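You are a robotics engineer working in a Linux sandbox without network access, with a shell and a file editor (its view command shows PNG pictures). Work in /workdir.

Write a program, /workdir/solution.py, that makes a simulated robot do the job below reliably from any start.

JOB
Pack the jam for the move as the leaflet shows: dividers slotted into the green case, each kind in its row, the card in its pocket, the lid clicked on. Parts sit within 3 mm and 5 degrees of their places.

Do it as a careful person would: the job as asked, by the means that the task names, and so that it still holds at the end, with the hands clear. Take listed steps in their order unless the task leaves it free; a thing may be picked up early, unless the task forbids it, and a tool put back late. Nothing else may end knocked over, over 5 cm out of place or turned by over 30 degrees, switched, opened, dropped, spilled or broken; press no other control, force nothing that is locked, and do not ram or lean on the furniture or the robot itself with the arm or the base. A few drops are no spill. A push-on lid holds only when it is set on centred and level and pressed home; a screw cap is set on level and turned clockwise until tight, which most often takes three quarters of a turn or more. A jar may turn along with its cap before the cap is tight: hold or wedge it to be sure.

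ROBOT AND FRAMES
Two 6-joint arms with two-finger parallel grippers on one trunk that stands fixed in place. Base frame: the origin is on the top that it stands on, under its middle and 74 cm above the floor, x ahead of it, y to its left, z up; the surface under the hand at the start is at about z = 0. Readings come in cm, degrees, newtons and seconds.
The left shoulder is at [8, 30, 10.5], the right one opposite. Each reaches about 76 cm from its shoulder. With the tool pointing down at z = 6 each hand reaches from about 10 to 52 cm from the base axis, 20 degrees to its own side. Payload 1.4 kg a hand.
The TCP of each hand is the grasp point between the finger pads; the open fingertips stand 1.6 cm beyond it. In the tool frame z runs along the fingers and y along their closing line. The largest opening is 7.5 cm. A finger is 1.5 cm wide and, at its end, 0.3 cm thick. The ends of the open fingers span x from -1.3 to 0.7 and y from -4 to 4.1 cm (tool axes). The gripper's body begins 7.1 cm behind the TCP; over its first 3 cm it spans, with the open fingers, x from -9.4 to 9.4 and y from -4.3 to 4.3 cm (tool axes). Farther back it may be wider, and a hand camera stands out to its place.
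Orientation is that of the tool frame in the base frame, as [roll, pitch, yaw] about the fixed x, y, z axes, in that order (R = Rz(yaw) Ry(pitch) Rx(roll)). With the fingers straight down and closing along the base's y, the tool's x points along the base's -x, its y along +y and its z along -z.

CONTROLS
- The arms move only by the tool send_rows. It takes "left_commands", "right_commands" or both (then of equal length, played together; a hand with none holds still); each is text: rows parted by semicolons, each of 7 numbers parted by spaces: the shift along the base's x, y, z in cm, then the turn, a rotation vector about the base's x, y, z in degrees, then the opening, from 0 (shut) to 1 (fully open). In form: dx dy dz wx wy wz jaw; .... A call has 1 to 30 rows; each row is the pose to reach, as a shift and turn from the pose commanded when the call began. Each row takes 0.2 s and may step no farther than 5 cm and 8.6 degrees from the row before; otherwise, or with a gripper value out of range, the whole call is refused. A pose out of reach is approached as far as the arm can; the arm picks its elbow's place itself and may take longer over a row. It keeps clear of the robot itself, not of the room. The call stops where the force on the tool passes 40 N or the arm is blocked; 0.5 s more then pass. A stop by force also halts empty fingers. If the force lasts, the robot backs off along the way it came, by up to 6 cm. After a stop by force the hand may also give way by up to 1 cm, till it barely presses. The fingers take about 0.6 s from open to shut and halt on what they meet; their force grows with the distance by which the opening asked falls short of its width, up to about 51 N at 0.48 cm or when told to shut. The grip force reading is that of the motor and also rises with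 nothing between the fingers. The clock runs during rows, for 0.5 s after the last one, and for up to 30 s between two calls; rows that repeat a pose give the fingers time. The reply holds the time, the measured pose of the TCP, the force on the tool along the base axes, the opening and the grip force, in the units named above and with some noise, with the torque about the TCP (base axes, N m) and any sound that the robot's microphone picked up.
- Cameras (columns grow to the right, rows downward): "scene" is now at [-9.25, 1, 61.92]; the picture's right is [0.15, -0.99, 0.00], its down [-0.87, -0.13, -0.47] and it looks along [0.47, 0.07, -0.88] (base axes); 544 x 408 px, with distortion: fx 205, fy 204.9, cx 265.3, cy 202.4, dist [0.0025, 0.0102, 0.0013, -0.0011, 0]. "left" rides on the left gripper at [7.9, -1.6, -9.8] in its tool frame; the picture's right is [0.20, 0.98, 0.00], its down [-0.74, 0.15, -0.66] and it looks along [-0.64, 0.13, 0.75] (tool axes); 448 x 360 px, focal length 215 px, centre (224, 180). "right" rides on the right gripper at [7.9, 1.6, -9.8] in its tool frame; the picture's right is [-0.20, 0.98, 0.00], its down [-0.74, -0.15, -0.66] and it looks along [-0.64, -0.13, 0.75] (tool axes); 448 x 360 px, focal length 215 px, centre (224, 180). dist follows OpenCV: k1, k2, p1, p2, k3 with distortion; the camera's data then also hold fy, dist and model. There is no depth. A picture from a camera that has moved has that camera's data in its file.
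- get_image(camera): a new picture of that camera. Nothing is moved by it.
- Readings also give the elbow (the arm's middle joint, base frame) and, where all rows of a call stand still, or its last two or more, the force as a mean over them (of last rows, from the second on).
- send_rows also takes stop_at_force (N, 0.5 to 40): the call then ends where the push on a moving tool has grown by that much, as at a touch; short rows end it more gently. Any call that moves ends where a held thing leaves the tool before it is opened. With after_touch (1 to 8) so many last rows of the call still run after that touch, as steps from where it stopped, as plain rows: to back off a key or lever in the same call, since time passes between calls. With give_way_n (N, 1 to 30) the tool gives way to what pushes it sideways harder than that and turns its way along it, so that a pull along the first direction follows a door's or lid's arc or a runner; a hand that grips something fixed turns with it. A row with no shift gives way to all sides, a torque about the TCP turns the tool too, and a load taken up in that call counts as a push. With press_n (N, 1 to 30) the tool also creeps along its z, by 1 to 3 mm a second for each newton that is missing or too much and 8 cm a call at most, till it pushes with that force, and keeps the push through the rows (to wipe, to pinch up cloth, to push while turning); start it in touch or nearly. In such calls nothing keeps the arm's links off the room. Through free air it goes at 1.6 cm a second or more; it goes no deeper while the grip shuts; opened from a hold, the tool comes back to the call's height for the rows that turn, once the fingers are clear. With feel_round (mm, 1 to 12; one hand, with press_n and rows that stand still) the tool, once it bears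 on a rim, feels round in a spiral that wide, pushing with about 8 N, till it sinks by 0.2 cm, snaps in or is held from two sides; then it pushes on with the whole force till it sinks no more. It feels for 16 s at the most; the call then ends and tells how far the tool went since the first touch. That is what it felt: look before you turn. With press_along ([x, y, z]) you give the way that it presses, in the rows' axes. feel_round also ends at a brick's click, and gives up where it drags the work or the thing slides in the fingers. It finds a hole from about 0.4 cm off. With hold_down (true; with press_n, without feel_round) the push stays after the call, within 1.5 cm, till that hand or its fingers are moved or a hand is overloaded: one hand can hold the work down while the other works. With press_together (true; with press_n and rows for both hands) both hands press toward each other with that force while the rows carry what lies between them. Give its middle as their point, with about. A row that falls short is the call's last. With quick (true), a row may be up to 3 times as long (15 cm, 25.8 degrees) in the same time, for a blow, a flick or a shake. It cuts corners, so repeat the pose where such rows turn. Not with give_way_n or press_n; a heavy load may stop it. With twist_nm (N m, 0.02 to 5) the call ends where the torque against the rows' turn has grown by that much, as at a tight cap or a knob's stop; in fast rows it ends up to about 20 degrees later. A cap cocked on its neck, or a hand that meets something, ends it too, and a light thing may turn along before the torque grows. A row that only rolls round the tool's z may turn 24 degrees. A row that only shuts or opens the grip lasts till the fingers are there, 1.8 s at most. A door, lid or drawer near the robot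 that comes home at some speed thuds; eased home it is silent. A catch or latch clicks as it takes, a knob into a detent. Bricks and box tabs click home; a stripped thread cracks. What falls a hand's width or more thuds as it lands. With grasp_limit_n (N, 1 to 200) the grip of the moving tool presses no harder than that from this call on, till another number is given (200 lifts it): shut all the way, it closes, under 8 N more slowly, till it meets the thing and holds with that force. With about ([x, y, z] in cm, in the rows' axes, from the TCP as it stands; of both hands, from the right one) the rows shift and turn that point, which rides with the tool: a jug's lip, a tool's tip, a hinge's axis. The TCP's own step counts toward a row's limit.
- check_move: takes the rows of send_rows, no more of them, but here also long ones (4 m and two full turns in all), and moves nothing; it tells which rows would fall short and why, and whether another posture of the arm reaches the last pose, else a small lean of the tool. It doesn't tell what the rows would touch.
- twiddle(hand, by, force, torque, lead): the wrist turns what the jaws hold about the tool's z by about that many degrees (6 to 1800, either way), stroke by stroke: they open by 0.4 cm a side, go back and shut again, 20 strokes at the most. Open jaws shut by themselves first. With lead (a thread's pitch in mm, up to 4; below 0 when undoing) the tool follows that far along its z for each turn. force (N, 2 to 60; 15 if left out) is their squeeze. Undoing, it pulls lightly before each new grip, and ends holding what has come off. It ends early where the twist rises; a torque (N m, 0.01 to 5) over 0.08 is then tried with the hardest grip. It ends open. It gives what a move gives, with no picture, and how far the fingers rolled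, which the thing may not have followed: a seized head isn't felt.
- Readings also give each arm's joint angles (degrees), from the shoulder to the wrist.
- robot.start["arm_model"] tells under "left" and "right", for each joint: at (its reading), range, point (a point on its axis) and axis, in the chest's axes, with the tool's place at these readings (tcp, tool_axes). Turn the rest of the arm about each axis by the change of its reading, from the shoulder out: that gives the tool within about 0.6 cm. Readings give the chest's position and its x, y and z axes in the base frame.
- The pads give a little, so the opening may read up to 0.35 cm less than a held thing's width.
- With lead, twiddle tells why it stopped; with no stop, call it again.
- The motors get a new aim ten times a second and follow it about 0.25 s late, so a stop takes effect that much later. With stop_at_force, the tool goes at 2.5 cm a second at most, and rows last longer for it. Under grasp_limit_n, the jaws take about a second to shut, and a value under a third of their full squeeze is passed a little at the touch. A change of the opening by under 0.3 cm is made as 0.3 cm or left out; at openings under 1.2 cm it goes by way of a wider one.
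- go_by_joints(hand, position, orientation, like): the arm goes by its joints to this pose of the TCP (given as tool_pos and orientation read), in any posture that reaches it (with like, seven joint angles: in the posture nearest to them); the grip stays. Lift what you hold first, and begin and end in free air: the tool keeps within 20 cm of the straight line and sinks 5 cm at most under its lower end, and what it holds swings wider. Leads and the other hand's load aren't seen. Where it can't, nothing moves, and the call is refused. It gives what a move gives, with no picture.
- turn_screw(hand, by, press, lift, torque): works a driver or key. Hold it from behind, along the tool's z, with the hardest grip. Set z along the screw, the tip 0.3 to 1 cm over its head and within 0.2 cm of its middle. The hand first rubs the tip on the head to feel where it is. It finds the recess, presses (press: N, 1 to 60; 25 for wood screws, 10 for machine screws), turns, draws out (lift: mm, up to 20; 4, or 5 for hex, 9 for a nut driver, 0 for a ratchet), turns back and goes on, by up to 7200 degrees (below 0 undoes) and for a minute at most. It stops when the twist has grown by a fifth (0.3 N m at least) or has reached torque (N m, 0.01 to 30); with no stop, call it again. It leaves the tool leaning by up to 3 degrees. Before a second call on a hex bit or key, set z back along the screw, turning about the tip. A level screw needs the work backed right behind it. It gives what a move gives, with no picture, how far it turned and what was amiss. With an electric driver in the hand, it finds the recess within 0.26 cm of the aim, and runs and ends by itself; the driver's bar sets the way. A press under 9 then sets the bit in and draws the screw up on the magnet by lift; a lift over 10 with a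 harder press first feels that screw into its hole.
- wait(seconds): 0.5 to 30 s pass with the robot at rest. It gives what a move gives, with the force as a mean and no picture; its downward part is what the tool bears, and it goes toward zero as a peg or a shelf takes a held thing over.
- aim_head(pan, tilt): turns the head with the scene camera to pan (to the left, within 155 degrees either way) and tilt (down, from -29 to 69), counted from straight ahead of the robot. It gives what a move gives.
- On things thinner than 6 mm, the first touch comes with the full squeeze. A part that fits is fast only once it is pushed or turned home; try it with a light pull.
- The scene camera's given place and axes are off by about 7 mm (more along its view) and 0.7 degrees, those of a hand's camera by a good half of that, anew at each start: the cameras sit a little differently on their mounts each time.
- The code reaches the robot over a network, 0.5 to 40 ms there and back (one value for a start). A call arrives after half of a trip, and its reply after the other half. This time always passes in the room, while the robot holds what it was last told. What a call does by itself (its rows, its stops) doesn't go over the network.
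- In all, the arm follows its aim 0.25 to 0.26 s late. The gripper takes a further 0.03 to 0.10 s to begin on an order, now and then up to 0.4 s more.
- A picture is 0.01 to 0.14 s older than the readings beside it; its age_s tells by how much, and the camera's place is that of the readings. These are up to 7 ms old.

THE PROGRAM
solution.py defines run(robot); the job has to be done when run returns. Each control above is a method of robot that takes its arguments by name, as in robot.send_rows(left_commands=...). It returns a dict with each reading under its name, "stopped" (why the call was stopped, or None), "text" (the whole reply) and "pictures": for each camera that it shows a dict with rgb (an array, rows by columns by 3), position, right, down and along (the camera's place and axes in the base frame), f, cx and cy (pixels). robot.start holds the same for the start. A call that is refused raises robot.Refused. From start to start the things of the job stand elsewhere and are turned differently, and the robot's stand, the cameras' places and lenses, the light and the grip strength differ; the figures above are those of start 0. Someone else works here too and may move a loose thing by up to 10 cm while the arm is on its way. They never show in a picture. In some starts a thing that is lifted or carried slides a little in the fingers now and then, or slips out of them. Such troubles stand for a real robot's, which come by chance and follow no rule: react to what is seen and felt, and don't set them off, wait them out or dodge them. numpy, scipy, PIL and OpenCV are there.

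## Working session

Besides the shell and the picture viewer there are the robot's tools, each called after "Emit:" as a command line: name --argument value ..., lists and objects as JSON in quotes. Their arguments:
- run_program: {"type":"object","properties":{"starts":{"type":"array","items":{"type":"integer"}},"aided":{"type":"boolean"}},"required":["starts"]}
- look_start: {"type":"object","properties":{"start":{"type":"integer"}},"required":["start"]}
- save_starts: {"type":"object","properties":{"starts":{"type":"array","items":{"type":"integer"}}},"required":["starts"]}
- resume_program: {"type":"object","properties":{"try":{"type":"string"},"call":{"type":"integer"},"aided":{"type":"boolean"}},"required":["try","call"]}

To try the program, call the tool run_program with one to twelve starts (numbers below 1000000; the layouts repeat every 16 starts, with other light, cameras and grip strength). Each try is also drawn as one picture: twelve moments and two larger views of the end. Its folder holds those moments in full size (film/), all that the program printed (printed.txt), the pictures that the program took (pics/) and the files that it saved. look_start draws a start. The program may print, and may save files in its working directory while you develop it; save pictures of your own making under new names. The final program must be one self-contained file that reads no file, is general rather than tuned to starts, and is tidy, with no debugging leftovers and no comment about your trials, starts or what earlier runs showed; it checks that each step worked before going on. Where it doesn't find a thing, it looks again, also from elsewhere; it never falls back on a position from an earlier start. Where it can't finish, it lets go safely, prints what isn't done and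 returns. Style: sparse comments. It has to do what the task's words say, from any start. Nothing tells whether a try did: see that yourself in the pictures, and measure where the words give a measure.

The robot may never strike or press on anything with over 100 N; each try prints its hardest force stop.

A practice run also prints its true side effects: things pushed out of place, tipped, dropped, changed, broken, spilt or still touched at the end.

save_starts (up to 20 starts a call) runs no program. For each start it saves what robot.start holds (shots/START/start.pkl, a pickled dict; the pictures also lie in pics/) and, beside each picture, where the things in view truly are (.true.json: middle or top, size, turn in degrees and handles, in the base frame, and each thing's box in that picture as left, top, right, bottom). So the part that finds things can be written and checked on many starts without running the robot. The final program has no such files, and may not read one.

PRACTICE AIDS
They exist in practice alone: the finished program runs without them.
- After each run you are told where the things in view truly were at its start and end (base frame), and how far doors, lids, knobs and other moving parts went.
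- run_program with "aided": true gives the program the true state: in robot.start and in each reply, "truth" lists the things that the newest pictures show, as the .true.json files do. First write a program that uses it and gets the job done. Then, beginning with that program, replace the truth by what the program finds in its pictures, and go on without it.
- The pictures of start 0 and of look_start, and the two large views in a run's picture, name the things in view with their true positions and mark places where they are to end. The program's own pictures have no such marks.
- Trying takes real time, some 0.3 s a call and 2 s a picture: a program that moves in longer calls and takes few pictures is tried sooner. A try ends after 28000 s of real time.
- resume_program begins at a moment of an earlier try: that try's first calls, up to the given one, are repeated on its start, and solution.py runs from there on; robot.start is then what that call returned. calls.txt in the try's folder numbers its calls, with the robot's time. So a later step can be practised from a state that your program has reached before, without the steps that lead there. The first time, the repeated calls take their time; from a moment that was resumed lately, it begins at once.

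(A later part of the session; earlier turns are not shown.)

```bash
cd /workdir; cat src/vis.py src/things.py src/world.py
```

```text
# ---------------------------------------------------------------- colours

def chroma(c):
    return np.log((c[..., 0] + 6) / (c[..., 1] + 6)), np.log((c[..., 2] + 6) / (c[..., 1] + 6))


def green(c):
    r, b = chroma(c)
    return ramp(-r, -0.04, 0.16) * ramp(b, 0.08, 0.0)


def blue(c):
    r, b = chroma(c)
    return ramp(b - r, 0.0, 0.4) * ramp(-r, -0.06, 0.04) * ramp(b, -0.04, 0.04)


def red(c):
    r, b = chroma(c)
    return ramp(r + 0.5 * b, 0.1, 0.35) * ramp(b, 0.1, 0.02)


def yellow(c):
    r, b = chroma(c)
    glare = ramp(c @ [-1, 2, -1], 22, 40) * ramp(c[..., 0], 225, 248)
    return np.maximum(ramp(-r - 0.5 * b, 0.03, 0.18) * ramp(r, -0.1, -0.02) * ramp(-b, 0.28, 0.42), glare)


def purple(c):
    r, b = chroma(c)
    return ramp(b, 0.0, 0.14) * ramp(r, -0.02, 0.07)


def pale(c):
    r, b = chroma(c)
    return ramp(b, -0.34, -0.12) * ramp(np.abs(r - 0.05), 0.3, 0.15) * ramp(b, 0.15, 0.05)


def hue(c):
    """Any change of this marks an edge."""
    return np.stack(chroma(c) + (0.5 * bright(c),), -1) * 1.5


def bright(c):
    return np.log(c.mean(-1) + 8)


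def jam(c):
    return -0.8 * np.log(c[..., 2] + 15)


def ink(c):
    return np.log(c.min(-1) + 25)


def dark(c):
    return -np.log(c.max(-1) + 25)


# ---------------------------------------------------------------- pictures

class Picture:
    def __init__(self, shot):
        self.rgb = shot['rgb'].astype(np.float32)
        self.f = np.array([shot['f'], shot.get('fy', shot['f'])])
        self.centre = np.array([shot['cx'], shot['cy']]) - 0.5
        self.dist = np.array(shot.get('dist', np.zeros(5)), float)
        axes = Rotation.from_matrix(np.c_[shot['right'], shot['down'], shot['along']])
        self.T = pose(axes.as_matrix(), shot['position'])
        self.size = np.array(self.rgb.shape[1::-1])
        self.hidden, self.arm = np.zeros(self.rgb.shape[:2], np.uint8), None

    def distort(self, xy):
        if not self.dist.any():
            return xy
        k1, k2, p1, p2, k3 = self.dist[:5]
        x, y = xy[..., 0], xy[..., 1]
        r2 = np.minimum(x * x + y * y, 4)
        g = 1 + r2 * (k1 + r2 * (k2 + r2 * k3))
        return np.stack([x * g + 2 * p1 * x * y + p2 * (r2 + 2 * x * x),
                         y * g + 2 * p2 * x * y + p1 * (r2 + 2 * y * y)], -1)

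    def project(self, points):
        """Pixels of points given in the camera's frame."""
        return self.distort(points[..., :2] / np.maximum(points[..., 2:], 0.3)) * self.f + self.centre

    def pixels(self, points):
        return self.project(apply(inv(self.T), points))

    def rays(self, uv):
        xy = want = (uv - self.centre) / self.f
        for _ in range(8 if self.dist.any() else 0):
            xy = xy + want - self.distort(xy)
        return np.concatenate([xy, np.ones(xy.shape[:-1] + (1,))], -1)

    def on_plane(self, uv, z):
        d = self.rays(uv) @ self.T[:3, :3].T
        return self.T[:3, 3] + d * ((z - self.T[2, 3]) / np.minimum(d[..., 2], -1e-3))[..., None]

    def sample(self, uv, image=None):
        image = self.rgb if image is None else image
        grid = uv.reshape(len(uv), -1, 2).astype(np.float32)
        values = cv2.remap(image, grid, None, cv2.INTER_LINEAR, borderMode=cv2.BORDER_REPLICATE)
        return values.reshape(uv.shape[:-1] + image.shape[2:])

    def shows(self, uv, border=2):
        inside = ((uv >= border) & (uv <= self.size - 1 - border)).all(-1)
        ij = np.clip(np.rint(uv), 0, self.size - 1).astype(int)
        return inside & (self.hidden[ij[..., 1], ij[..., 0]] == 0)

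    def hull(self, points):
        return cv2.convexHull(np.rint(np.clip(self.project(points), -5000, 5000)).astype(np.int32))

    def hide(self, points, margin):
        """Marks the convex hull of points in the camera's frame as covered."""
        cv2.fillConvexPoly(self.hidden, self.hull(points), 1)
        cv2.polylines(self.hidden, [self.hull(points)], True, 1, 2 * margin + 1)

    def unveiled(self, points):
        """A copy without the haze of a clear sheet that spans points in the camera's frame."""
        pic, mask = copy.copy(self), cv2.fillConvexPoly(np.zeros_like(self.hidden), self.hull(points), 1)
        veil = np.percentile(self.rgb[(mask > 0) & (self.hidden == 0)], 12, axis=0)
        pic.rgb = np.where(mask[..., None], np.clip((self.rgb - 0.85 * veil) * 2, 0, 255), self.rgb).astype(np.float32)
        return pic

    def edges(self, uv, normal, key, reach):
        """Distance along each normal to where `key` drops, and how clear that drop is."""
        reach = np.ceil(reach)
        s = np.arange(-reach - 4, reach + 4.1, 0.5)
        line = uv[:, None] + s[:, None] * normal[:, None]
        side = normal[:, None, ::-1] * [1, -1]
        profile = sum(self.sample(line + t * side) for t in (-1, 0, 1)) / 3
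        value, seen = key(profile), self.shows(line, 0)
        n, i = len(s) - 16, np.arange(len(uv))
        drop = sum(value[:, 8 - k:8 - k + n] - value[:, 8 + k:8 + k + n] for k in (1, 2, 3, 4)) / 4
        drop = norm(drop) if drop.ndim == 3 else drop
        drop = drop * (seen[:, 4:4 + n] & seen[:, 12:12 + n])
        k = np.argmax(drop * (1 - 0.5 * (s[8:-8] / reach) ** 2), 1)
        # The place itself comes from the slope of the light, which blur does not shift.
        window = (profile[i[:, None], k[:, None] + np.arange(17)] / 255) ** 2.2
        level = np.einsum('nsc,nc->ns', window, window[:, 3:6].mean(1) - window[:, 11:14].mean(1))
        slope = np.maximum(level[:, :-2] - level[:, 2:], 0)
        slope /= slope.max(1, keepdims=True) + 1e-12
        at, x = np.zeros(len(uv)), np.arange(-7, 8) * 0.5
        for _ in range(4):
            w = slope ** 2 * np.exp(-0.5 * ((x - at[:, None]) / 1.2) ** 2) + 1e-9
            at = (w * x).sum(1) / w.sum(1)
        return s[k + 8] + at, drop[i, k] * (np.abs(at) < 2.5)


class Fit:
    """Fits parameters x, zero on average with covariance `prior`, so that outlines meet edges.

    outlines(x, close) lists (key, points, normals); place(x) is the pose of the points in the camera.
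    """

    def __init__(self, pic, outlines, place, prior, reaches, x=None):
        L = np.linalg.cholesky(prior)
        self.x = np.zeros(len(L)) if x is None else x
        self.cov, self.share, self.count, self.sought = prior, 0.0, 0, 0
        for reach in reaches:
            groups = [g for g in outlines(self.x, reach <= 3) if len(g[1])]
            if not groups:
                self.share, self.count = 0.0, 0
                return
            points, normals = (np.vstack([g[i] for g in groups]) for i in (1, 2))

            def across(x):
                return (pic.project(apply(place(x), points)) * normals).sum(1)

            found = np.hstack([pic.edges(pic.project(apply(place(self.x), p)), n, key, reach)
                               for key, p, n in groups])
            want, trust = across(self.x) + found[0], ramp(found[1], 0.08, 0.3)
            for scale in (1, 0.5, 0.25, 0.2):
                now = across(self.x)
                J = np.stack([across(self.x + d) - now for d in L.T * 1e-3], 1) * 1e3
                miss = want - now
                w = trust / (1 + (miss / max(scale * reach, 0.6)) ** 2) ** 2 / max(0.9, 0.3 * reach) ** 2
                H = J.T @ (w[:, None] * J) + np.eye(len(L))
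                self.x = self.x + L @ np.linalg.solve(H, J.T @ (w * miss) - np.linalg.solve(L, self.x))
            good = (trust > 0.3) & (np.abs(want - across(self.x)) < 1.1)
            self.cov = L @ np.linalg.inv(H) @ L.T
            self.share, self.count, self.sought = good.mean(), good.sum(), len(good)


# ---------------------------------------------------------------- shapes

def picture_normals(pic, T, points, ways):
    """Pixels of edge points, the edges' normals there, and whether the edges are usable."""
    P = apply(T, points)
    uv = pic.project(P)
    along = pic.project(P + 0.05 * ways @ T[:3, :3].T) - uv
    length = norm(along) + 1e-9
    usable = (P[:, 2] > 2) & pic.shows(uv) & (length * P[:, 2] > 0.005 * pic.f[0])
    return uv, along[:, ::-1] * [1, -1] / length[:, None], usable


def middles(length, spacing):
    """The middles of equal pieces of a length, as fractions of it."""
    count = max(round(length / spacing), 1)
    return (np.arange(count) + 0.5) / count


class Boxes:
    """A shape of one colour, made of boxes (x0, x1, y0, y1, z0, z1)."""

    def __init__(self, boxes, key, spacing=0.5, usable=None, crease=None, close=None, clear=False, rounding=0.0):
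        boxes = np.array(boxes, float) + np.tile([rounding, -rounding], 3)
        self.lo, self.hi, self.key, self.crease = boxes[:, 0::2], boxes[:, 1::2], key, crease
        self.close, self.clear, self.rounding = close or key, clear, rounding
        points, ways = [], []
        for lo, hi in zip(self.lo, self.hi):
            for way in np.eye(3):
                n = int((hi - lo) @ way / spacing) or int(close is not None)
                for u, v in ((0, 0), (0, 1), (1, 0), (1, 1)):
                    corner = u * np.roll(way, 1) + v * np.roll(way, 2)
                    points.append(lo + (hi - lo) * (corner + np.outer(np.arange(n) + 0.5, way) / max(n, 1)))
                    ways.append(np.tile(way, (n, 1)))
        points, ways = np.vstack(points), np.vstack(ways)
        keep = usable(points) if usable else slice(None)
        self.points, self.ways = points[keep], ways[keep]

    def hits(self, T, rays):
        """Depth and face axis that camera rays meet; T is the shape's pose in the camera."""
        origin, d = inv(T)[:3, 3], rays @ T[:3, :3]
        d = np.where(np.abs(d) < 1e-9, 1e-9, d)[:, None]
        a, b = (self.lo - origin) / d, (self.hi - origin) / d
        near = np.minimum(a, b)
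        t = near.max(2)
        t = np.where((t < np.maximum(a, b).min(2)) & (t > 0), t, np.inf)
        i, k = np.arange(len(rays)), t.argmin(1)
        return t[i, k], near[i, k].argmax(1)

    def depth(self, T, rays):
        return self.hits(T, rays)[0]

    def surface(self, spacing):
        """For each part, points on it and their outward normals, as long as the area that they stand for."""
        points, normals, lo, size = [], [], self.lo[0] - self.rounding, self.hi[0] - self.lo[0] + 2 * self.rounding
        for axis, side in itertools.product(range(3), (0, 1)):
            cuts = [[side] if i == axis else middles(size[i], spacing) for i in range(3)]
            face = lo + size * np.array(list(itertools.product(*cuts)))
            points.append(face)
            area = size.prod() / size[axis] / len(face)
            normals.append(np.tile(np.eye(3)[axis] * (2 * side - 1) * area, (len(face), 1)))
        return [(np.vstack(points), np.vstack(normals))]

    def outline(self, pic, T, close):
        """Visible edges as (key, points, picture normals that point out of the key)."""
        uv, n, ok = picture_normals(pic, T, self.points, self.ways)
        z = apply(T, self.points)[:, 2]
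        ok[ok] = self.depth(T, pic.rays(uv[ok])) > z[ok] - 0.03
        points, uv, n, z = self.points[ok], uv[ok], n[ok], z[ok]
        depth, face = map(np.array, zip(*[self.hits(T, pic.rays(uv + s * n)) for s in (-1.6, -0.1, 0.1, 1.6)]))
        hit = np.isfinite(depth)
        groups = [(self.close if close else self.key, hit[1] & ~hit[2] & ~hit[3], hit[2] & ~hit[1] & ~hit[0])]
        if self.crease and tilt(pic.T @ T) < 40:
            top = (face == 2) & (np.abs(depth - z) < 0.8)
            wall = hit & (face != 2) & self.crease(points)
            groups.append((bright, top[:2].all(0) & wall[2:].all(0), top[2:].all(0) & wall[:2].all(0)))
        groups = [(key, a | b, np.where(a[:, None], n, -n)) for key, a, b in groups]
        out = np.c_[groups[0][2], -(groups[0][2] * pic.rays(uv)[:, :2]).sum(1)]
        points = points + self.rounding * (out / norm(out)[:, None]) @ T[:3, :3]
        return [(key, points[used], normals[used]) for key, used, normals in groups]


class Round:
    """A jar: cylinders (radius, z0, z1) on one axis, the last of them the cap."""

    def __init__(self, cylinders, key):
        self.radius, self.z0, self.z1 = np.array(cylinders, float).T
        self.key, self.clear = key, False

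    def depths(self, T, rays):
        origin, d = inv(T)[:3, 3], rays @ T[:3, :3]
        a, b = (d[:, :2] ** 2).sum(1)[:, None] + 1e-12, (d[:, :2] @ origin[:2])[:, None]
        room = b * b - a * (origin[:2] @ origin[:2] - self.radius ** 2)
        root = np.sqrt(np.maximum(room, 0))
        ends = [(z - origin[2]) / (d[:, 2:] + 1e-12) for z in (self.z0, self.z1)]
        near = np.maximum((-b - root) / a, np.minimum(*ends))
        far = np.minimum((-b + root) / a, np.maximum(*ends))
        return np.where((room > 0) & (near < far) & (near > 0), near, np.inf)

    def depth(self, T, rays):
        return self.depths(T, rays).min(1)

    def surface(self, spacing):
        parts = []
        for radius, z0, z1, end in zip(self.radius, self.z0, self.z1, (-1, 1)):
            ring = spin(2, 360 * middles(2 * np.pi * radius, spacing))[:, :, 0]
            wall = (ring * radius + UP * (z0 + (z1 - z0) * middles(z1 - z0, spacing))[:, None, None]).reshape(-1, 3)
            count = int(np.pi * (radius / spacing) ** 2)
            disc = spin(2, 137.5 * np.arange(count))[:, :, 0] * radius * np.sqrt(middles(count, 1))[:, None]
            normals = [wall * [1, 1, 0] * 2 * np.pi * (z1 - z0) / len(wall),
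                       np.tile(UP * end * np.pi * radius ** 2 / count, (count, 1))]
            parts.append((np.vstack([wall, disc + UP * (z1 if end > 0 else z0)]), np.vstack(normals)))
        return parts

    def outline(self, pic, T, close):
        eye, ring = inv(T)[:3, 3], spin(2, np.arange(0, 360, 5))[:, :, 0]
        top, neck, radius = self.z1[-1], self.z0[-1], self.radius[-1]
        wall, face = ring @ eye > radius, eye[2] > top
        spread = np.degrees(np.arccos(min(radius / (norm(eye[:2]) + 1e-6), 1)))
        flanks = spin(2, np.degrees(np.arctan2(eye[1], eye[0])) + np.array([spread, -spread]))[:, :, 0]

        def edge(key, out, r, z, inward, width=0.0):
            """Edge points whose key lies toward `inward`, in a band at least `width` pixels wide."""
            points = out * r + np.multiply.outer(z, UP)
            ways = np.tile(UP, (len(out), 1)) if np.ndim(z) else np.cross(UP, out)
            uv, n, ok = picture_normals(pic, T, points, ways)
            band = (n * (uv - pic.project(apply(T, points + inward)))).sum(1)
            ok &= np.abs(band) > width
            return hue if close else key, points[ok], (n * np.sign(band)[:, None])[ok]

        def flank(key, r, heights):
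            out = np.repeat(flanks, len(heights), 0)
            return edge(key, out, r, np.tile(heights, 2), -out, 0 if spread > 30 else np.inf)

        rim = ring[wall != face]
        groups = [edge(self.key, rim, radius - 0.02, top - 0.05, -rim if face else -UP),
                  flank(self.key, radius, np.linspace(neck + 0.2, top - 0.3, 4)),
                  flank(jam, self.radius[0] - 0.02, np.linspace(1.5, neck - 0.9, 7)),
                  edge(hue, ring[wall & (eye[2] > neck - 2)], radius, neck, 1.1 * UP, 4.5)]
        return groups + [edge(hue, ring[wall & face], radius - 0.02, top - 0.05, -1.1 * UP, 4.5)] * close


# ---------------------------------------------------------------- the things of the job

FLOOR, RIM, CELL, POCKET = 0.4, 5.2, 5.9, -10.27
JAR_TOP, LID_TOP, HANDLE_TOP, LID_SEAT = 6.8, 3.24, 5.6, 4.35
RACK_FLOOR, RACK_TOP = 0.8, 2.2


def frame(inner, outer, z0, z1):
    return [(-outer, outer, inner, outer, z0, z1), (-outer, outer, -outer, -inner, z0, z1),
            (inner, outer, -outer, outer, z0, z1), (-outer, -inner, -outer, outer, z0, z1)]


def plate(length, height, key):
    return Boxes([(-length / 2, length / 2, -0.15, 0.15, 0, height)], key, 0.35, close=hue,
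                 crease=lambda p: (p[:, 2] == height) & (np.abs(p[:, 1]) > 0.1))


KINDS = {'cherry jar': red, 'peach jar': yellow, 'fig jar': purple}
SHAPES = {'case': [Boxes(frame(8.7, 8.95, 0, RIM) + frame(8.95, 9.6, 4.05, 4.33) + frame(8.95, 9.19, 4.33, 4.85)
                         + [(-8.95, 8.95, -8.95, 8.95, 0, FLOOR), (-3.6, 3.6, -10.72, -8.95, 0, 2.9)], green,
                         usable=lambda p: p[:, 2] > 0.5,
                         crease=lambda p: (np.abs(p[:, :2]).max(1) < 8.71) & (p[:, 2] > 5))],
          'rack': [Boxes([(-5, 5, -7.5, 7.5, 0, RACK_TOP)], None)],
          'white divider': [plate(17.2, 4.4, pale)], 'blue divider': [plate(17.2, 4.4, blue)],
          'card': [plate(6.4, 6.8, red)],
          'lid': [Boxes([(-3.52, 3.52, -0.8, 0.8, LID_TOP, HANDLE_TOP)], green, 0.3, close=hue, rounding=0.42),
                  Boxes([(-9.57, 9.57, -9.57, 9.57, 0, LID_TOP)], pale, usable=lambda p: p[:, 2] == LID_TOP,
                        clear=True)],
          **{name: [Round([(2.45, 0, 5.6), (2.25, 5.6, JAR_TOP)], key)] for name, key in KINDS.items()}}

# The room a thing takes: blocks of half length, half width, height and rounding of the plan.
BULK = {'case': [(9.6, 9.6, 4.85, 0), (8.95, 8.95, RIM, 0), (3.6, 10.7, 3, 0)],
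        'rack': [(5, 7.5, RACK_TOP, 0)],
        'white divider': [(8.6, 0.15, 4.4, 0)], 'blue divider': [(8.6, 0.15, 4.4, 0)],
        'card': [(3.2, 0.15, 6.8, 0)],
        'lid': [(9.6, 9.6, LID_TOP, 0), (3.5, 0.8, HANDLE_TOP, 0)],
        **dict.fromkeys(KINDS, [(0, 0, 5.7, 2.45), (0, 0, JAR_TOP, 2.25)])}
WEIGHTS = {'lid': 1.8, 'card': 0.1, 'white divider': 0.2, 'blue divider': 0.2, **dict.fromkeys(KINDS, 1.25)}


def skin(block):
    """Points round the foot and the top of a block."""
    a, b, height, radius = block
    if radius:
        plan = spin(2, np.arange(0, 360, 30))[:, :, 0] * radius
    else:
        xs, ys = (np.linspace(-h, h, int(h / 1.2) + 2) for h in (a, b))
        plan = np.array([(x, y, 0) for x in xs for y in ys if x in xs[[0, -1]] or y in ys[[0, -1]]])
    return np.vstack([plan, plan + UP * height])


def distance(points, T, block):
    a, b, height, radius = block
    p = (points - T[:3, 3]) @ T[:3, :3]
    x, y, z = np.abs(p[..., 0]) - a, np.abs(p[..., 1]) - b, np.abs(p[..., 2] - height / 2) - height / 2
    plan = np.hypot(np.maximum(x, 0), np.maximum(y, 0)) + np.minimum(np.maximum(x, y), 0) - radius
    return np.hypot(np.maximum(plan, 0), np.maximum(z, 0)) + np.minimum(np.maximum(plan, z), 0)


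class Belief:
    """One Gaussian over the arms' errors and the places of the things on the table."""

    def __init__(self):
        self.x, self.P = np.zeros(0), np.zeros((0, 0))

    def add(self, mean, sigma):
        slot = len(self.x) + np.arange(len(mean))
        self.x, self.P = np.r_[self.x, mean], np.pad(self.P, (0, len(mean)))
        self.loosen(slot, sigma)
        return slot

    def loosen(self, slot, sigma):
        self.P[slot, slot] += np.square(sigma)

    def fade(self, slot, keep, sigma):
        self.x[slot] *= keep
        self.P[slot] *= keep
        self.P[:, slot] *= keep
        self.loosen(slot, np.multiply(sigma, np.sqrt(1 - keep ** 2)))

    def update(self, G, prior, fit):
        gain = self.P @ G.T @ np.linalg.inv(prior)
        self.x = self.x + gain @ fit.x
        self.P = self.P - gain @ (prior - fit.cov) @ gain.T
        self.P = (self.P + self.P.T) / 2


class Table:
    name, T = 'table', np.eye(4)


class Thing:
    """Stands on the table, or rides at `local` on a carrier: the rack, the case, a hand, or the Table if askew."""

    def __init__(self, belief, name):
        self.belief, self.name, self.shapes, self.bulk = belief, name, SHAPES[name], BULK[name]
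        self.skin, self.middle = skin(self.bulk[0]), UP * self.bulk[-1][2] / 2
        self.slot = belief.add(np.zeros(3), np.ones(3))
        self.carrier, self.local = None, None
        self.known = self.seen = self.ready = False

    @property
    def T(self):
        return self.carrier.T @ self.local if self.carrier else flat(*self.belief.x[self.slot])

    @property
    def xy(self):
        return apply(self.T, self.middle)[:2]

    @property
    def bottom(self):
        return apply(self.T, self.skin)[:, 2].min()

    def stand(self, spot, sigma):
        self.belief.fade(self.slot, 0.0, sigma)
        self.belief.x[self.slot] = spot[0, 3], spot[1, 3], heading(spot)
        self.carrier, self.known = None, True

    def ride(self, carrier, local):
        self.carrier, self.local, self.known = carrier, local, True

    def lose(self):
        self.stand(flat(*self.xy, heading(self.T)), (3, 3, 20))
        self.known, self.seen = False, True


# ---------------------------------------------------------------- finding things

class World:
    # What a thing is sought by: a colour, its height, the size of its patch, the turn it repeats at, a pass mark.
    MARKS = {'case': (green, 3, 9, 90, 0.3), 'rack': (blue, 4, 6, 360, 0.3), 'lid': (green, 4.5, 3, 180, 0.45),
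             **{name: (key, 4, 3, 360, 0.45) for name, key in KINDS.items()}}
    DEPTH, WIDTH = (-6, 70), 125

    def __init__(self, robot):
        self.robot, self.belief, self.heard = robot, Belief(), ''
        self.arms = [Arm(self, name) for name in ('left', 'right')]
        self.case, self.rack, self.lid = (Thing(self.belief, name) for name in ('case', 'rack', 'lid'))
        self.plates = [Thing(self.belief, name) for name in ['white divider'] * 2 + ['blue divider'] * 2 + ['card']]
        for i, plate in enumerate(self.plates):
            plate.ride(self.rack, shift(0, 6 - 3 * i, RACK_FLOOR))
        self.jars = [Thing(self.belief, name) for name in KINDS for _ in range(3)]
        self.things = [self.case, self.rack, self.lid] + self.plates + self.jars
        self.leaflet, self.sides = (46.0, 0.0, 70.0), (-90.0, 90.0)
        self.head, self.pocket = np.eye(4), np.zeros(4)

    def note(self, reply):
        self.heard += str(reply.get('heard') or '')
        for arm in self.arms:
            arm.read(reply)

    def picture(self, camera):
        return Picture(self.robot.get_image(camera=camera)['pictures'][camera])

    @property
    def veiled(self):
        """Whether the case is seen through the lid."""
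        return self.lid.carrier in (self.case, *self.arms)

    def present(self):
        return [t for t in self.things if t.known and (t.carrier not in self.things or t.carrier.known)]

    def room(self, points, ignore=(), arm=None):
        """Distance of points from the table, the fixtures, the things and the other arm."""
        x, y, half = self.leaflet
        blocks = [(np.eye(4), (0, 0, 10, 5.5)), (shift(-1), (0, 0, 70, 4)),
                  (shift(x, y) @ pose(spin(1, 25)) @ shift(15), (15, half, 36, 0))]
        blocks += [(pose(p=a.chain.base), block) for a in self.arms for block in ((0, 0, 10, 5), (3.6, 10, 6.5, 0))]
        blocks += [(t.T, block) for t in self.present() if t not in ignore for block in t.bulk]
        if self.case.known:
            walls = self.case.T @ flat(0, 0, np.arange(0, 360, 90)) @ shift(y=9.1)
            blocks += [(T, (9.5, 0.45, RIM, 0)) for T in walls] + [(self.case.T, (9, 9, FLOOR, 0))]
        room = points[..., 2]
        for T, block in blocks:
            room = np.minimum(room, distance(points, T, block))
        for other in self.arms:
            if arm and other is not arm:
                hand, radii, links, thickness = other.spheres(other.q, other.width)
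                centres = np.vstack([hand[radii > 1.5], links])
                sizes = np.r_[radii[radii > 1.5], [thickness] * len(links)]
                room = np.minimum(room, (norm(points[..., None, :] - centres) - sizes - 1).min(-1))
        return room

    def outlines(self, pic, thing, T, close=False):
        """Edges of a thing at pose T in the camera, less those that other things cover or blur."""
        own = [t for t in self.things if t is thing or t.carrier is thing]
        others = [t for t in self.present() if t not in own and norm(t.xy - thing.xy) < 30]
        near = [(t, shape, T @ inv(thing.T) @ t.T if t in own else inv(pic.T) @ t.T)
                for t in own + others for shape in t.shapes]
        groups, shown = [], own[1:] if thing is self.rack else [thing]
        if self.veiled or not pic.arm:
            shown += [t for t in own[1:] if t in self.jars]
        elif thing is self.case:
            shown += [t for t in own[1:] if t in self.plates[:4]]
        for _, shape, Ts in [n for n in near if n[0] in shown]:
            for key, points, n in shape.outline(pic, Ts, close):
                P = apply(Ts, points)
                uv, free = pic.project(P), np.ones(len(P), bool)
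                rays = pic.rays(np.vstack([uv - 2.5 * n, uv + 2.5 * n]))
                for _, other, To in near:
                    if other is not shape or To is not Ts:
                        depth = other.depth(To, rays).reshape(2, -1).min(0)
                        free &= other.clear | (depth > (1e9 if other.key is key else P[:, 2] - 0.05))
                groups.append((key, apply(inv(T), P[free]), n[free]))
        return groups

    def measure(self, pic, thing, reaches=(8, 4, 2, 2), start=None):
        """Fits a thing on the table in a hand's picture; returns the fit and a way to accept it."""
        arm, belief = pic.arm, self.belief
        x = belief.x[arm.slot]
        camera = arm.T @ arm.mount
        G = np.zeros((9, len(belief.x)))
        G[:6, arm.slot] = gap(camera, arm.chain.fk(arm.true_q(x + np.eye(len(x)) * 1e-3)) @ arm.mount).T * 1e3
        G[6:, thing.slot] = np.eye(3)
        prior = G @ belief.P @ G.T + np.diag([0.03] * 3 + [0.2, 0.2, 0.08] + [0.01] * 3) ** 2
        at = belief.x[thing.slot]

        def place(y):
            return inv(moved(camera, y[:6])) @ flat(*(at + y[6:]))

        def accept():
            belief.update(G, prior, fit)
            pic.T = thing.T @ inv(place(fit.x))

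        first = None if start is None else np.r_[np.zeros(6), start[:2, 3] - at[:2], wrap(heading(start) - at[2])]
        fit = Fit(pic, lambda y, close: self.outlines(pic, thing, place(y), close), place, prior, reaches, first)
        return fit, accept

    def refit(self, pic, thing, pivot, sigma, reaches=(8, 4, 2, 2), guess=np.zeros(6)):
        """Fits a thing on its carrier, free to shift and to turn about `pivot` in its own axes."""
        start = inv(pic.T) @ thing.T

        def change(y):
            return pose(p=pivot) @ twist(guess + y) @ pose(p=-pivot)

        fit = Fit(pic, lambda y, close: self.outlines(pic, thing, start @ change(y), close),
                  lambda y: start @ change(y), np.diag(np.square(sigma)), reaches)
        return fit, inv(thing.carrier.T if thing.carrier else np.eye(4)) @ thing.T @ change(fit.x)

    def search(self, pic, thing, around, span, step, turns, least=12):
        """The spot near `around` where the thing's colour best stops at its outline, and a score."""
        offsets = np.arange(-span, span + 1e-6, step)
        grid = np.stack(np.meshgrid(offsets, offsets, [0]), -1).reshape(-1, 1, 3)
        if thing in self.jars:
            return self.match(pic, thing, around, grid)
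        margin = int(np.ceil(0.6 * step * pic.f[0] / norm(around[:3, 3] + 4 * UP - pic.T[:3, 3])))
        disc = cv2.getStructuringElement(cv2.MORPH_ELLIPSE, (2 * margin + 1,) * 2)
        best, images = (-1.0, around), {}
        for turn in turns:
            T = around @ flat(0, 0, turn)
            total, count = np.zeros(len(grid)), np.zeros(len(grid))
            for key, points, n in self.outlines(pic, thing, inv(pic.T) @ T):
                if key in (bright, hue, jam) or not len(points):
                    continue
                if key not in images:
                    image = cv2.GaussianBlur(key(pic.rgb).astype(np.float32), (0, 0), 0.3 * margin)
                    images[key] = cv2.dilate(image, disc), image
                P = apply(T, points)
                edge = pic.pixels(P + grid)
                outside = pic.pixels(pic.on_plane(pic.pixels(P) + (margin + 1.5) * n, P[:, 2]) + grid)
                seen = pic.shows(edge) & pic.shows(outside)
                total += ((pic.sample(edge, images[key][0]) - pic.sample(outside, images[key][1])) * seen).sum(1)
                count += seen.sum(1)
            score = total / np.maximum(count, max(0.8 * count[len(grid) // 2], least))
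            if score.max() > best[0]:
                best = score.max(), pose(p=grid[score.argmax(), 0]) @ T
        return best

    def match(self, pic, jar, around, grid):
        """As search, by areas: the cap has its colour, and the body stands out from the table."""
        window = np.stack(np.meshgrid(*[np.linspace(-5.2, 5.2, 27)] * 2, [0]), -1).reshape(-1, 3)
        middle = apply(around, jar.middle)
        window = window @ Rotation.align_vectors([middle - pic.T[:3, 3]], [UP])[0].as_matrix().T
        uv = pic.pixels(middle + 2 * window)
        if pic.shows(uv).sum() < 30:
            return 0.0, around
        table = np.median(hue(pic.sample(uv[pic.shows(uv), None])), 0)
        image = np.dstack([jar.shapes[0].key(pic.rgb), ramp(norm(hue(pic.rgb) - table), 0.2, 0.45)]).astype(np.float32)
        depths = jar.shapes[0].depths(inv(pic.T) @ around, pic.rays(pic.pixels(middle + window)))
        cap, whole = depths[:, 1] < depths[:, 0], np.isfinite(depths.min(1))
        about = cv2.dilate(whole.reshape(27, 27).astype(np.uint8), np.ones((5, 5))).ravel() > whole
        parts = np.stack([cap, whole & ~cap, about], 1) * 1.0
        uv = pic.pixels(middle + window + grid)
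        seen = pic.shows(uv)
        count = np.maximum(seen @ parts, 0.6 * parts.sum(0) + 1)
        colour, odd = (np.moveaxis(pic.sample(uv, image), -1, 0) * seen) @ parts / count
        score = np.minimum(colour[:, 0], 0.5 * (colour @ [1, -0.3, -1] + odd @ [0, 1, -0.7]))
        return score.max(), pose(p=grid[score.argmax(), 0]) @ around
```

```bash
cd /workdir; cat src/job.py | sed -n 1,420p
```

```text
# ---------------------------------------------------------------- handling

class Grips:
    """Ways to hold a thing: poses of the pads in its frame, and the turns that leave the thing alike.

    The fingers close along its y, or from edge to edge in the directions `across`: then gently, and the
    last `sink` of the way may be barred by what it lies on.
    """

    def __init__(self, name, points, width, opening, leans, best=None, across=None):
        sides = [np.eye(3)] if across is None else spin(1, across) @ spin(0, 90)
        ways = list(itertools.product(sides, points, leans))
        pads = np.array([pose(side @ spin(1, -lean) @ DOWN, point) for side, point, lean in ways])
        if best is None:
            cost = 4 - np.tanh(apply(inv(pads), [UP * BULK[name][0][2] / 2])[:, 0, 0] / 2)
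            cost += 0 if across is None else np.array([(lean / 22) ** 4 for _, _, lean in ways])
        else:
            cost = ((np.array(leans) - best) / 20) ** 2
        body = apply(pads, Arm.BODY[:, :3] - PAD)
        free = (distance(body, np.eye(4), BULK[name][0]) - Arm.BODY[:, 3]).min(1) > 0.5
        self.pads, self.tool, self.cost = pads[free], pads[free] @ pose(p=-PAD), cost[free]
        self.width, self.opening, self.usual = width, opening, best is not None
        self.squeeze, self.sink = (200, 0.0) if across is None else (8, 1.1)
        self.turns = flat(0, 0, np.arange(0, 360, 15 if name in KINDS else 180))

    def at(self, T, tool=None):
        """Tool poses, by turn and grip, for the thing at poses T."""
        return T[..., None, None, :, :] @ self.turns[:, None] @ (self.tool if tool is None else tool)


def all_grips(name):
    """The usual grips from above come first; the others are for a thing that lies askew."""
    leans, round_about, aslant = range(-15, 36, 5), range(0, 360, 20), range(-30, 46, 15)
    if name == 'lid':
        return [Grips(name, [(0, 0, 4.5)], 1.6, 4.0, leans, 0)]
    if name == 'card':
        return [Grips(name, [(2, 0, 6)], 0.3, 2.0, leans, -8),
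                Grips(name, patch((-2, 2), (1.2, 5.6)), 0.3, 2.0, round_about),
                Grips(name, [(0, 0, 2.4)], 6.4, 7.5, aslant, across=(90, -90))]
    if name in KINDS:
        return [Grips(name, [(0, 0, 6.3)], 4.5, 6.2, range(-15, 56, 5), 5),
                Grips(name, [(0, 0, 6.3)], 4.5, 5.2, range(-30, 31, 10)),
                Grips(name, [(0, 0, 3.0)], 4.9, 6.6, range(40, 321, 10))]
    return [Grips(name, [(-1.3, 0, 3.3)], 0.3, 2.0, leans, -5),
            Grips(name, patch((-7.3, -5.5, 5.5, 7.3), (1.1, 3.3)), 0.3, 2.0, round_about),
            Grips(name, patch((-7, -5, 5, 7), [2.2]), 4.4, 5.8, aslant, across=(0, 180))]


GRIPS = {name: all_grips(name) for name in WEIGHTS}


def usual(thing):
    return GRIPS[thing.name][0]


def release(width):
    """An opening that just lets go of a width."""
    return max(width + 0.7, 1.4)


class Site:
    """A place for a thing: it comes from the height `clear` and meets the mouth at `entry`, `lead` aside."""

    def __init__(self, carrier, local, entry=0.0, clear=JAR_TOP, lead=0.0, cant=0):
        self.carrier, self.local, self.entry, self.clear, self.cant = carrier, local, entry, clear, cant
        self.seat = local[2, 3] if carrier else 0.0
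        self.lead, self.thing, self.tries = np.array([0, lead]), None, 0

    @property
    def T(self):
        return self.carrier.T @ self.local if self.carrier else self.local


class Packer(World):
    VIEWS = [(0, 14, 0, 0), (-3, 13, 5, 60), (-2, 12, 0, 100), (-6, 16, 25, 0),
             (4, 13, -15, 0), (-3, 13, 5, -60), (-2, 12, 0, -100)]
    VIEWS_OF_STRAYS = [(0, 16, 0, 100), (-2, 16, 5, 50), (2, 16, 0, 0), (-2, 16, 5, -50), (0, 16, 0, -100)]
    ASIDES = [(0, 0), (0, 0), (0, -0.15), (0, 0.15), (0.15, 0), (-0.15, 0), (0.15, 0.2), (-0.15, 0.2),
              (0.3, 0), (-0.3, 0), (0, 0.3), (0.15, -0.2), (-0.15, -0.2)]

    # Getting to know the arms

    def view(self, arm, spot, back, height, lean, turn):
        """Joint angles from which the hand's camera sees a spot, as near to the wish as they can be."""
        away = spot - arm.chain.base[:2]
        bearing = np.degrees(np.arctan2(away[1], away[0]))
        for pull in range(0, 30, 3):
            T = flat(*spot, bearing) @ flat(-pull, 0, turn * max(1 - pull / 25, 0.2))
            q, more = arm.solve_leaning(T @ pose(spin(1, -lean) @ DOWN, (-back, 0, height)), np.zeros(3), 5)
            if more < 25 and arm.clearance(q) > 3.5:
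                return q
        raise Trouble('the %s hand cannot get a view' % arm.name)

    def calibrate(self, arm):
        """Learns the arm's errors from views of the case."""
        seen = 0
        for wish in self.VIEWS:
            arm.travel(self.view(arm, self.case.xy, *wish))
            pic = arm.look()
            fit, accept = self.measure(pic, self.case, (12, 6, 3, 2, 2))
            if fit.share < 0.5 or not seen:
                self.belief.loosen(self.case.slot, np.multiply((1, 1, 3), seen > 0))
                start = self.search(pic, self.case, self.case.T, 6, 0.5, range(-12, 13, 3))[1]
                fit, accept = self.measure(pic, self.case, (20, 12, 6, 3, 2, 2), start)
            if fit.share > 0.5 and fit.count > 35:
                accept()
                self.turn_to_pocket(self.pocket_evidence(pic))
                seen += 1
        arm.park()
        return seen > 3

    # Planning

    def rate(self, arm, tool, upright, clear, width, ignore, way=(0.0,)):
        """Cost of tool poses that are reached from distances `way` back, rise `upright`, then to `clear`."""
        q = arm.solve(tool[..., None, :, :] @ shift(z=-np.array(way)))
        cost = np.maximum(arm.strain(q).max(-1), arm.strain(arm.solve(shift(z=upright) @ tool)))
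        ok = np.isfinite(cost)
        if ok.any():
            lean = arm.solve_leaning(shift(z=clear) @ tool[ok], PAD, 3)[1]
            with self.supposing({a: a.parking() for a in self.arms if a is not arm}):
                room = arm.clearance(q[ok], width, ignore).min(-1)
            cost[ok] += (lean / 15) ** 2 + np.where(room > 0, 0.3 / (np.abs(room) + 0.1), np.inf)
        return cost + arm.misgiving(tool)

    @contextlib.contextmanager
    def supposing(self, postures):
        before = {arm: arm.q for arm in postures}
        for arm in postures:
            arm.q = postures[arm]
        yield
        for arm in before:
            arm.q = before[arm]

    def rate_usual(self, arm, thing, tool, carrier, upright, clear, width):
        cost = self.rate(arm, tool, upright, clear, width, [thing] + [self.case] * (carrier is self.case))
        return np.where((tilt(tool) > 142) | (carrier is None), cost, np.inf)

    def opening(self, thing):
        return release(usual(thing).width) if thing.carrier is self.case else usual(thing).opening

    def rate_pick(self, arm, thing, T=None):
        """By turn and grip, for the thing where it is, or at poses T on the table."""
        T, carrier = (thing.T, thing.carrier) if T is None else (T, None)
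        upright = {self.rack: 1.8, self.case: RIM}.get(carrier, 0.6)
        return self.rate_usual(arm, thing, usual(thing).at(T), carrier, upright, 6, self.opening(thing))

    def rate_put(self, arm, thing, site, held=False):
        """By grip, at the best turn; for the grip that the thing is held by, by turn."""
        tool = usual(thing).at(site.T, inv(thing.local) if held else None)
        return self.rate_usual(arm, thing, tool, site.carrier, site.entry + 0.6 - site.seat,
                               site.clear + 1 - site.seat, release(usual(thing).width)).min(-1 if held else -2)

    def plan(self, things, sites):
        """The cheapest (cost, arm, thing, site, turn, grip) that takes a thing straight to a site."""
        plans = []
        for arm in self.arms:
            puts = [self.rate_put(arm, things[0], site) for site in sites]
            for thing in things:
                picks = self.rate_pick(arm, thing) + usual(thing).cost
                for site, put in zip(sites, puts):
                    cost = picks + put
                    plans.append((cost.min(), arm, thing, site) + least(cost))
        return min(plans, key=lambda plan: plan[0])

    def stopovers(self, thing, sites):
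        """Free poses on the table, what it costs each arm's grips to be there, and the cost from there on."""
        x, y = np.meshgrid(np.arange(12, 42, 3), np.arange(-36, 37, 3))
        poses = np.concatenate([flat(x.ravel(), y.ravel(), yaw)
                                for yaw in ([0] if thing in self.jars else range(0, 180, 30))])
        feet = apply(poses, np.vstack([thing.skin, thing.middle])) * [1, 1, 0] + UP * 2.1
        poses = poses[(self.room(feet, [thing]).min(-1) > 2) & self.on_table(feet, 3).all(-1)]
        if not len(poses):
            raise Trouble('there is no room to set down the %s' % thing.name)
        there = {arm: self.rate_pick(arm, thing, poses).min(1) + usual(thing).cost for arm in self.arms}
        onward = [(there[arm] + self.rate_put(arm, thing, site)).min(1) for arm in self.arms for site in sites]
        return poses, there, np.min(onward, 0) if sites else np.zeros(len(poses))

    def relay(self, things, sites):
        """The cheapest plan that takes a thing to a stopover."""
        plans = []
        for thing in things:
            poses, there, onward = self.stopovers(thing, sites)
            for arm in self.arms:
                cost = self.rate_pick(arm, thing) + there[arm][:, None] + onward[:, None, None]
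                spot, turn, grip = least(cost)
                plans.append((cost.min(), arm, thing, Site(None, poses[spot]), turn, grip))
        return min(plans, key=lambda plan: plan[0])

    def stopover_for_load(self, arm, sites):
        poses, _, onward = self.stopovers(arm.held, sites)
        cost = self.rate_put(arm, arm.held, Site(None, poses), True).min(1) + onward
        return Site(None, poses[cost.argmin()]) if np.isfinite(cost.min()) else None

    def plan_rescue(self, thing, T):
        """The cheapest (cost, arm, grips, turn, grip) for a thing that lies askew at pose T."""
        plans, T = [], shift(z=max(-apply(T, thing.skin)[:, 2].min(), 0)) @ T
        upright = RIM if distance(apply(T, thing.middle), self.case.T, self.case.bulk[0]) < 0 else 1.8
        for arm, grips in itertools.product(self.arms, GRIPS[thing.name]):
            way = grips.sink + np.array([0, 0.7, 1.4, 2.5, 4, 7])
            cost = self.rate(arm, grips.at(T), upright, 7, grips.opening, [thing, self.case], way) + grips.cost
            plans.append((cost.min(), arm, grips) + least(cost))
        return min(plans, key=lambda plan: plan[0])

    def plan_drag(self, thing):
        """The cheapest (arm, tool pose, move) that draws a thing under shut fingertips to where fingers fit."""
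        ignore, middle, plans = [thing, self.case], apply(thing.T, thing.middle), [(np.inf,)]
        moves = np.concatenate([spin(2, np.arange(0, 360, 10))[:, :, 0] * length for length in (2, 4, 7, 11, 15)])
        paths = pose(p=moves[:, None] * np.linspace(0, 1, 9)[:, None])
        room = self.room(apply(paths @ thing.T, thing.skin) * [1, 1, 0] + UP * (middle[2] + 1.5), ignore).min(-1)
        free = room.min(1) > np.minimum(room[:, 0], 0.3) - 0.2
        free &= self.on_table(middle + moves, 8)
        turns = spin(2, np.arange(0, 360, 15))[:, None] @ spin(1, -np.arange(-15, 31, 15)) @ DOWN
        tools = (pose(turns, middle + UP * (thing.bulk[0][1] + thing.bulk[0][3])) @ pose(p=-TIP)).reshape(-1, 4, 4)
        order = np.argsort(0.02 * norm(moves) - room[:, -1])
        for i in order[free[order]][:30:2] if thing is not self.lid else []:
            onward = self.plan_rescue(thing, paths[i, -1] @ thing.T)[0] + 0.1 * norm(moves[i])
            for arm in self.arms:
                cost = self.rate(arm, paths[i, ::4, None] @ tools, 1.8, 7, 0, ignore, (0.9, 3)).max(0) + onward
                plans.append((cost.min(), arm, tools[cost.argmin()], paths[i, -1]))
        plan = min(plans, key=lambda plan: plan[0])
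        if np.isinf(plan[0]):
            raise Trouble('no hand can get at the %s' % thing.name)
        return plan[1:]

    def plan_handover(self, giver, taker, sites):
        """The giver's joint angles, and the taker's (grips, turn, grip), that bring the load on best."""
        thing, way = giver.held, shift(z=-np.array([0, 3.5, 7]))
        spots = list(itertools.product((25, 32), (-7, 0, 7), (19, 25)))
        turns = Rotation.from_quat(np.random.default_rng(0).normal(size=(2500, 4))).as_matrix()
        T = pose(turns[:, None], spots).reshape(-1, 4, 4) @ pose(p=-thing.middle)
        offers = giver.solve(T[:, None] @ inv(thing.local) @ way)
        effort = giver.strain(offers).max(1) + 8 / np.maximum(giver.chain.margin(offers).min(1), 1)
        best = np.argsort(effort)[:600]
        (given, radii), plans = giver.hand(giver.width + 1.5), []
        for grips in GRIPS[thing.name]:
            tools, (hand, more) = grips.at(thing.local), taker.hand(grips.opening + 1)
            apart = np.min([(norm(apply(tools @ back, hand)[..., None, :] - given) - more[:, None] - radii)
                            .min((-1, -2)) for back in way], 0)
            onward = 10 * (not grips.usual) + grips.cost + np.where(apart > 1.3, 3 / np.abs(apart), np.inf)
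            if grips.usual and thing in self.plates:
                onward += np.min([self.rate_put(taker, thing, site) for site in sites], 0)
            q = taker.solve(grips.at(T[best]))
            cost = effort[best, None, None] + onward + taker.strain(q) + 20 / np.maximum(taker.chain.margin(q), 1)
            cost += taker.misgiving(grips.at(T[best]))
            plans += [(cost.flat[i], grips) + np.unravel_index(i, cost.shape) for i in np.argsort(cost, None)[:150]]
        for cost, grips, i, turn, grip in sorted(plans, key=lambda plan: plan[0]):
            offer, q = offers[best[i], 0], taker.solve(grips.at(T[best[i]])[turn, grip] @ way)
            with self.supposing({giver: offer, taker: taker.parking()}):
                free = (giver.clearance(offer, None, [thing], giver.load()) > 2.5
                        and taker.clearance(q, grips.opening + 1, [thing]).min() > 0)
            if free and np.isfinite(cost) and taker.chain.margin(q).min() > 5:
                return offer, grips, turn, grip
        raise Trouble('the %s cannot be handed over' % thing.name)

    # Looking

    def sight(self, pic, thing, span=0.0):
        """Corrects the place of a thing on the table, and the arm's errors, from a hand's picture."""
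        start = self.search(pic, thing, thing.T, span, 0.3, range(-6, 7, 3))[1] if span else None
        fit, accept = self.measure(pic, thing, start=start)
        good = fit.share > (0.35 if self.veiled else 0.45) and fit.count > 15
        if good:
            accept()
        return fit.share * good

    def shifted(self, pic, thing, share):
        """Whether a thing fits better some way off: a long one that is shifted along itself half fits anywhere."""
        spot = self.search(pic, thing, thing.T, 10.2, 0.6, range(-15, 16, 5))[1]
        spot = self.search(pic, thing, spot, 0.9, 0.3, range(-4, 5, 2))[1]
        step = gap(np.eye(4), inv(thing.T) @ spot)
        fit = self.refit(pic, thing, np.zeros(3), (0.3, 0.3, 0.1, 0.3, 0.3, 1.5), guess=step)[0]
        return norm((step + fit.x)[:2]) > 0.7 and fit.share > share + 0.05

    def follow_up(self, arm, thing, span=0.0):
        """Looks at a thing that may have been shifted a little; returns the picture."""
        pic = clear = arm.look()
        if self.veiled:
            clear = pic.unveiled(apply(inv(pic.T) @ self.lid.T, self.lid.skin))
        self.belief.loosen(thing.slot, (0.03, 0.03, 0.1))
        share = self.sight(clear, thing, span)
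        if not share:
            self.belief.loosen(thing.slot, (1, 1, 3))
            share = self.sight(clear, thing, 2.4)
        if not share or share < 0.75 and thing not in self.jars and self.shifted(clear, thing, share):
            raise Lost(thing)
        pic.T = clear.T
        return pic

    def check_load(self, arm, pic, first=False, doubt=False):
        """Makes sure of the thing in the hand, and notices where it has slid in the fingers."""
        thing, point, pic.T = arm.held, apply(inv(arm.held.local), PAD), arm.T @ arm.mount
        near, local = self.refit(pic, thing, point, (0.15, 0.03, 0.1, 0.15, 0.4, 0.15))
        if near.share < (0.93 if doubt else 0.65):
            guesses = list(itertools.product((-0.6, 0, 0.6), (0, -0.6), range(-21, 22, 7)))
            if thing in self.plates:
                guesses += itertools.product(np.arange(-3, 3.1, 0.75), (-0.6, 0.6), (-7, 0, 7))
            fits = [self.refit(pic, thing, point, (0.3, 0.03, 0.3, 0.15, 2.5, 0.15), guess=np.array([x, 0, z, 0, a, 0]))
                    for x, z, a in guesses]
            scale = max(np.median([fit.sought for fit, _ in fits]), 10)

            def merit(fit, slid):
                pad = apply(inv(slid), PAD)
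                if min(distance(pad, np.eye(4), block) for block in thing.bulk) > 0.4:
                    return -np.inf
                slip = 0.02 * norm(pad - point) + 0.008 * tilt(inv(thing.local) @ slid)
                return (1.7 * fit.count - 0.7 * fit.sought) / scale - slip

            wide, slid = max(fits, key=lambda fit: merit(*fit))
            if wide.share > 0.65 and merit(wide, slid) > merit(near, local) + (0.12 if doubt else 0.2):
                thing.local = slid
                return
        if near.share > 0.6 and norm(near.x[:3]) > 0.15 or near.share > 0.3 and first:
            thing.local = local

    def pinpoint(self, pic, thing, spread, otherwise=None):
        """The pose on its carrier that a thing has in a picture; if it is not seen well, the one it had."""
        guesses = np.vstack([np.zeros(6), np.eye(3, 6), -np.eye(3, 6)]) * spread
        reaches = (16, 8, 4, 2, 2) if spread > 0.6 else (8, 4, 2, 2)
        fit, local = max((self.refit(pic, thing, thing.middle, np.repeat([0.6, 3], 3) * spread, reaches, guess)
                          for guess in guesses), key=lambda fit: fit[0].share)
        if fit.share > 0.4 and fit.count > 12:
            return local
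        if otherwise is None:
            return thing.local
        thing.local = otherwise
        return self.pinpoint(pic, thing, 0.7)

    def locate(self, thing, scene):
        """Looks for a lost thing from several sides: where it was last, then where its colour shows."""
        for spot in [thing.xy, *self.seeds(self.without_known(scene), thing.shapes[0].key, 3, 3)]:
            for _ in range(3):
                views = self.look_over(spot)
                stray = Stray(self, thing, spot, views + scene)
                T, carrier, merit = stray.search(self.seats(thing))
                last, spot = spot, apply(T, thing.middle)[:2]
                if merit < 0.1 or norm(spot - last) < 7:
                    break
            if merit > 0.23 and views:
                break
        else:
            return
        if not carrier:
            return thing.stand(T, (0.5, 0.5, 3))
        thing.ride(carrier, inv(carrier.T) @ T)
        if carrier is Table and thing in self.plates:
            thing.local = T @ stray.right_way_up([(pic, self.pinpoint(pic, thing, 0.5)) for pic in views])

    def seats(self, thing):
        """The free slots and cells that a thing can fall into, as (carrier, pose on it)."""
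        seats = [(self.case, site.local) for things, sites in self.steps() for site in sites
                 if things[0].bulk == thing.bulk and thing is not self.lid]
        if thing in self.plates and self.rack.known:
            seats += [(self.rack, shift(x, y, RACK_FLOOR)) for y in range(-6, 7, 3) for x in np.arange(-3, 3.1, 0.3)]
        return [(carrier, local) for carrier, local in seats if carrier.known and not any(
            other.carrier is carrier and norm((other.local - local)[int(carrier is self.rack):2, 3]) < 1
            for other in self.things)]

    def onlooker(self, spot):
        arm = min(self.arms, key=lambda arm: abs(norm(spot - arm.chain.base[:2]) - 28))
        self.make_way(arm)
        return arm

    def look_over(self, spot):
        arm, views = self.onlooker(spot), []
        for wish in self.VIEWS_OF_STRAYS:
            with contextlib.suppress(Trouble):
                arm.travel(self.view(arm, spot, *wish))
                views.append(arm.look())
                if self.case.known and norm(self.case.xy - spot) < 25:
                    self.sight(views[-1], self.case)
                self.mask_arms(views[-1])
        return views

    def misfit(self, arm, thing, site, pic=None):
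        """How a thing that stands in its seat is off, and how well it is seen there."""
        pic = pic or self.follow_up(arm, self.case)
        carrier, local = thing.carrier, thing.local
        thing.ride(self.case, site.local)
        sigma, starts = (0.1, 0.1, 0.2, 1.5, 1, 0.5), [((12, 6, 3, 2, 2), np.zeros(6))]
        if thing in self.jars:
            sigma = (0.3, 0.3, 0.001, 0.1, 0.1, 0.1)
            starts += [((3, 3, 2, 2), np.r_[xy, 0, 0, 0, 0]) for xy in itertools.product((-0.25, 0, 0.25), repeat=2)]
        fits = [(self.refit(pic, thing, np.zeros(3), sigma, *start)[0], start[1]) for start in starts]
        thing.ride(carrier, local)
        return max(((guess + fit.x, fit.share) for fit, guess in fits), key=lambda found: found[1])

    # Taking and setting down

    def make_way(self, arm):
        for other in self.arms:
            if other is not arm:
                other.park()

    def hover(self, arm, T, pivot):
        q, lean = arm.solve_leaning(T, pivot, 3)
        if np.isinf(lean):
            raise Trouble('the %s arm cannot reach' % arm.name)
        arm.travel(q)

    def rise(self, arm, height):
        """Straight up until the pads, or the load's foot, are at a height."""
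        pivot, low = (arm.held.local[:3, 3], arm.held.bottom) if arm.held else (PAD, apply(arm.T, PAD)[2])
        if low < height:
            arm.line(shift(z=height - low) @ arm.T, pivot)

    def approach(self, arm, thing, turn, grip):
        grips, base = usual(thing), thing.carrier or thing
        self.make_way(arm)
        arm.open_to(self.opening(thing))
        tool = thing.T @ grips.turns[turn] @ grips.tool[grip]
        self.hover(arm, shift(z=max(4.0, 10.3 - tool[2, 3])) @ tool, PAD)
        pic = self.follow_up(arm, base, 2.4)
        for jar in self.jars:
            if jar is not thing and jar.known and not jar.carrier and norm(jar.xy - thing.xy) < 13:
                self.sight(pic, jar, 1.2)

    def take(self, arm, thing, turn, grip):
```

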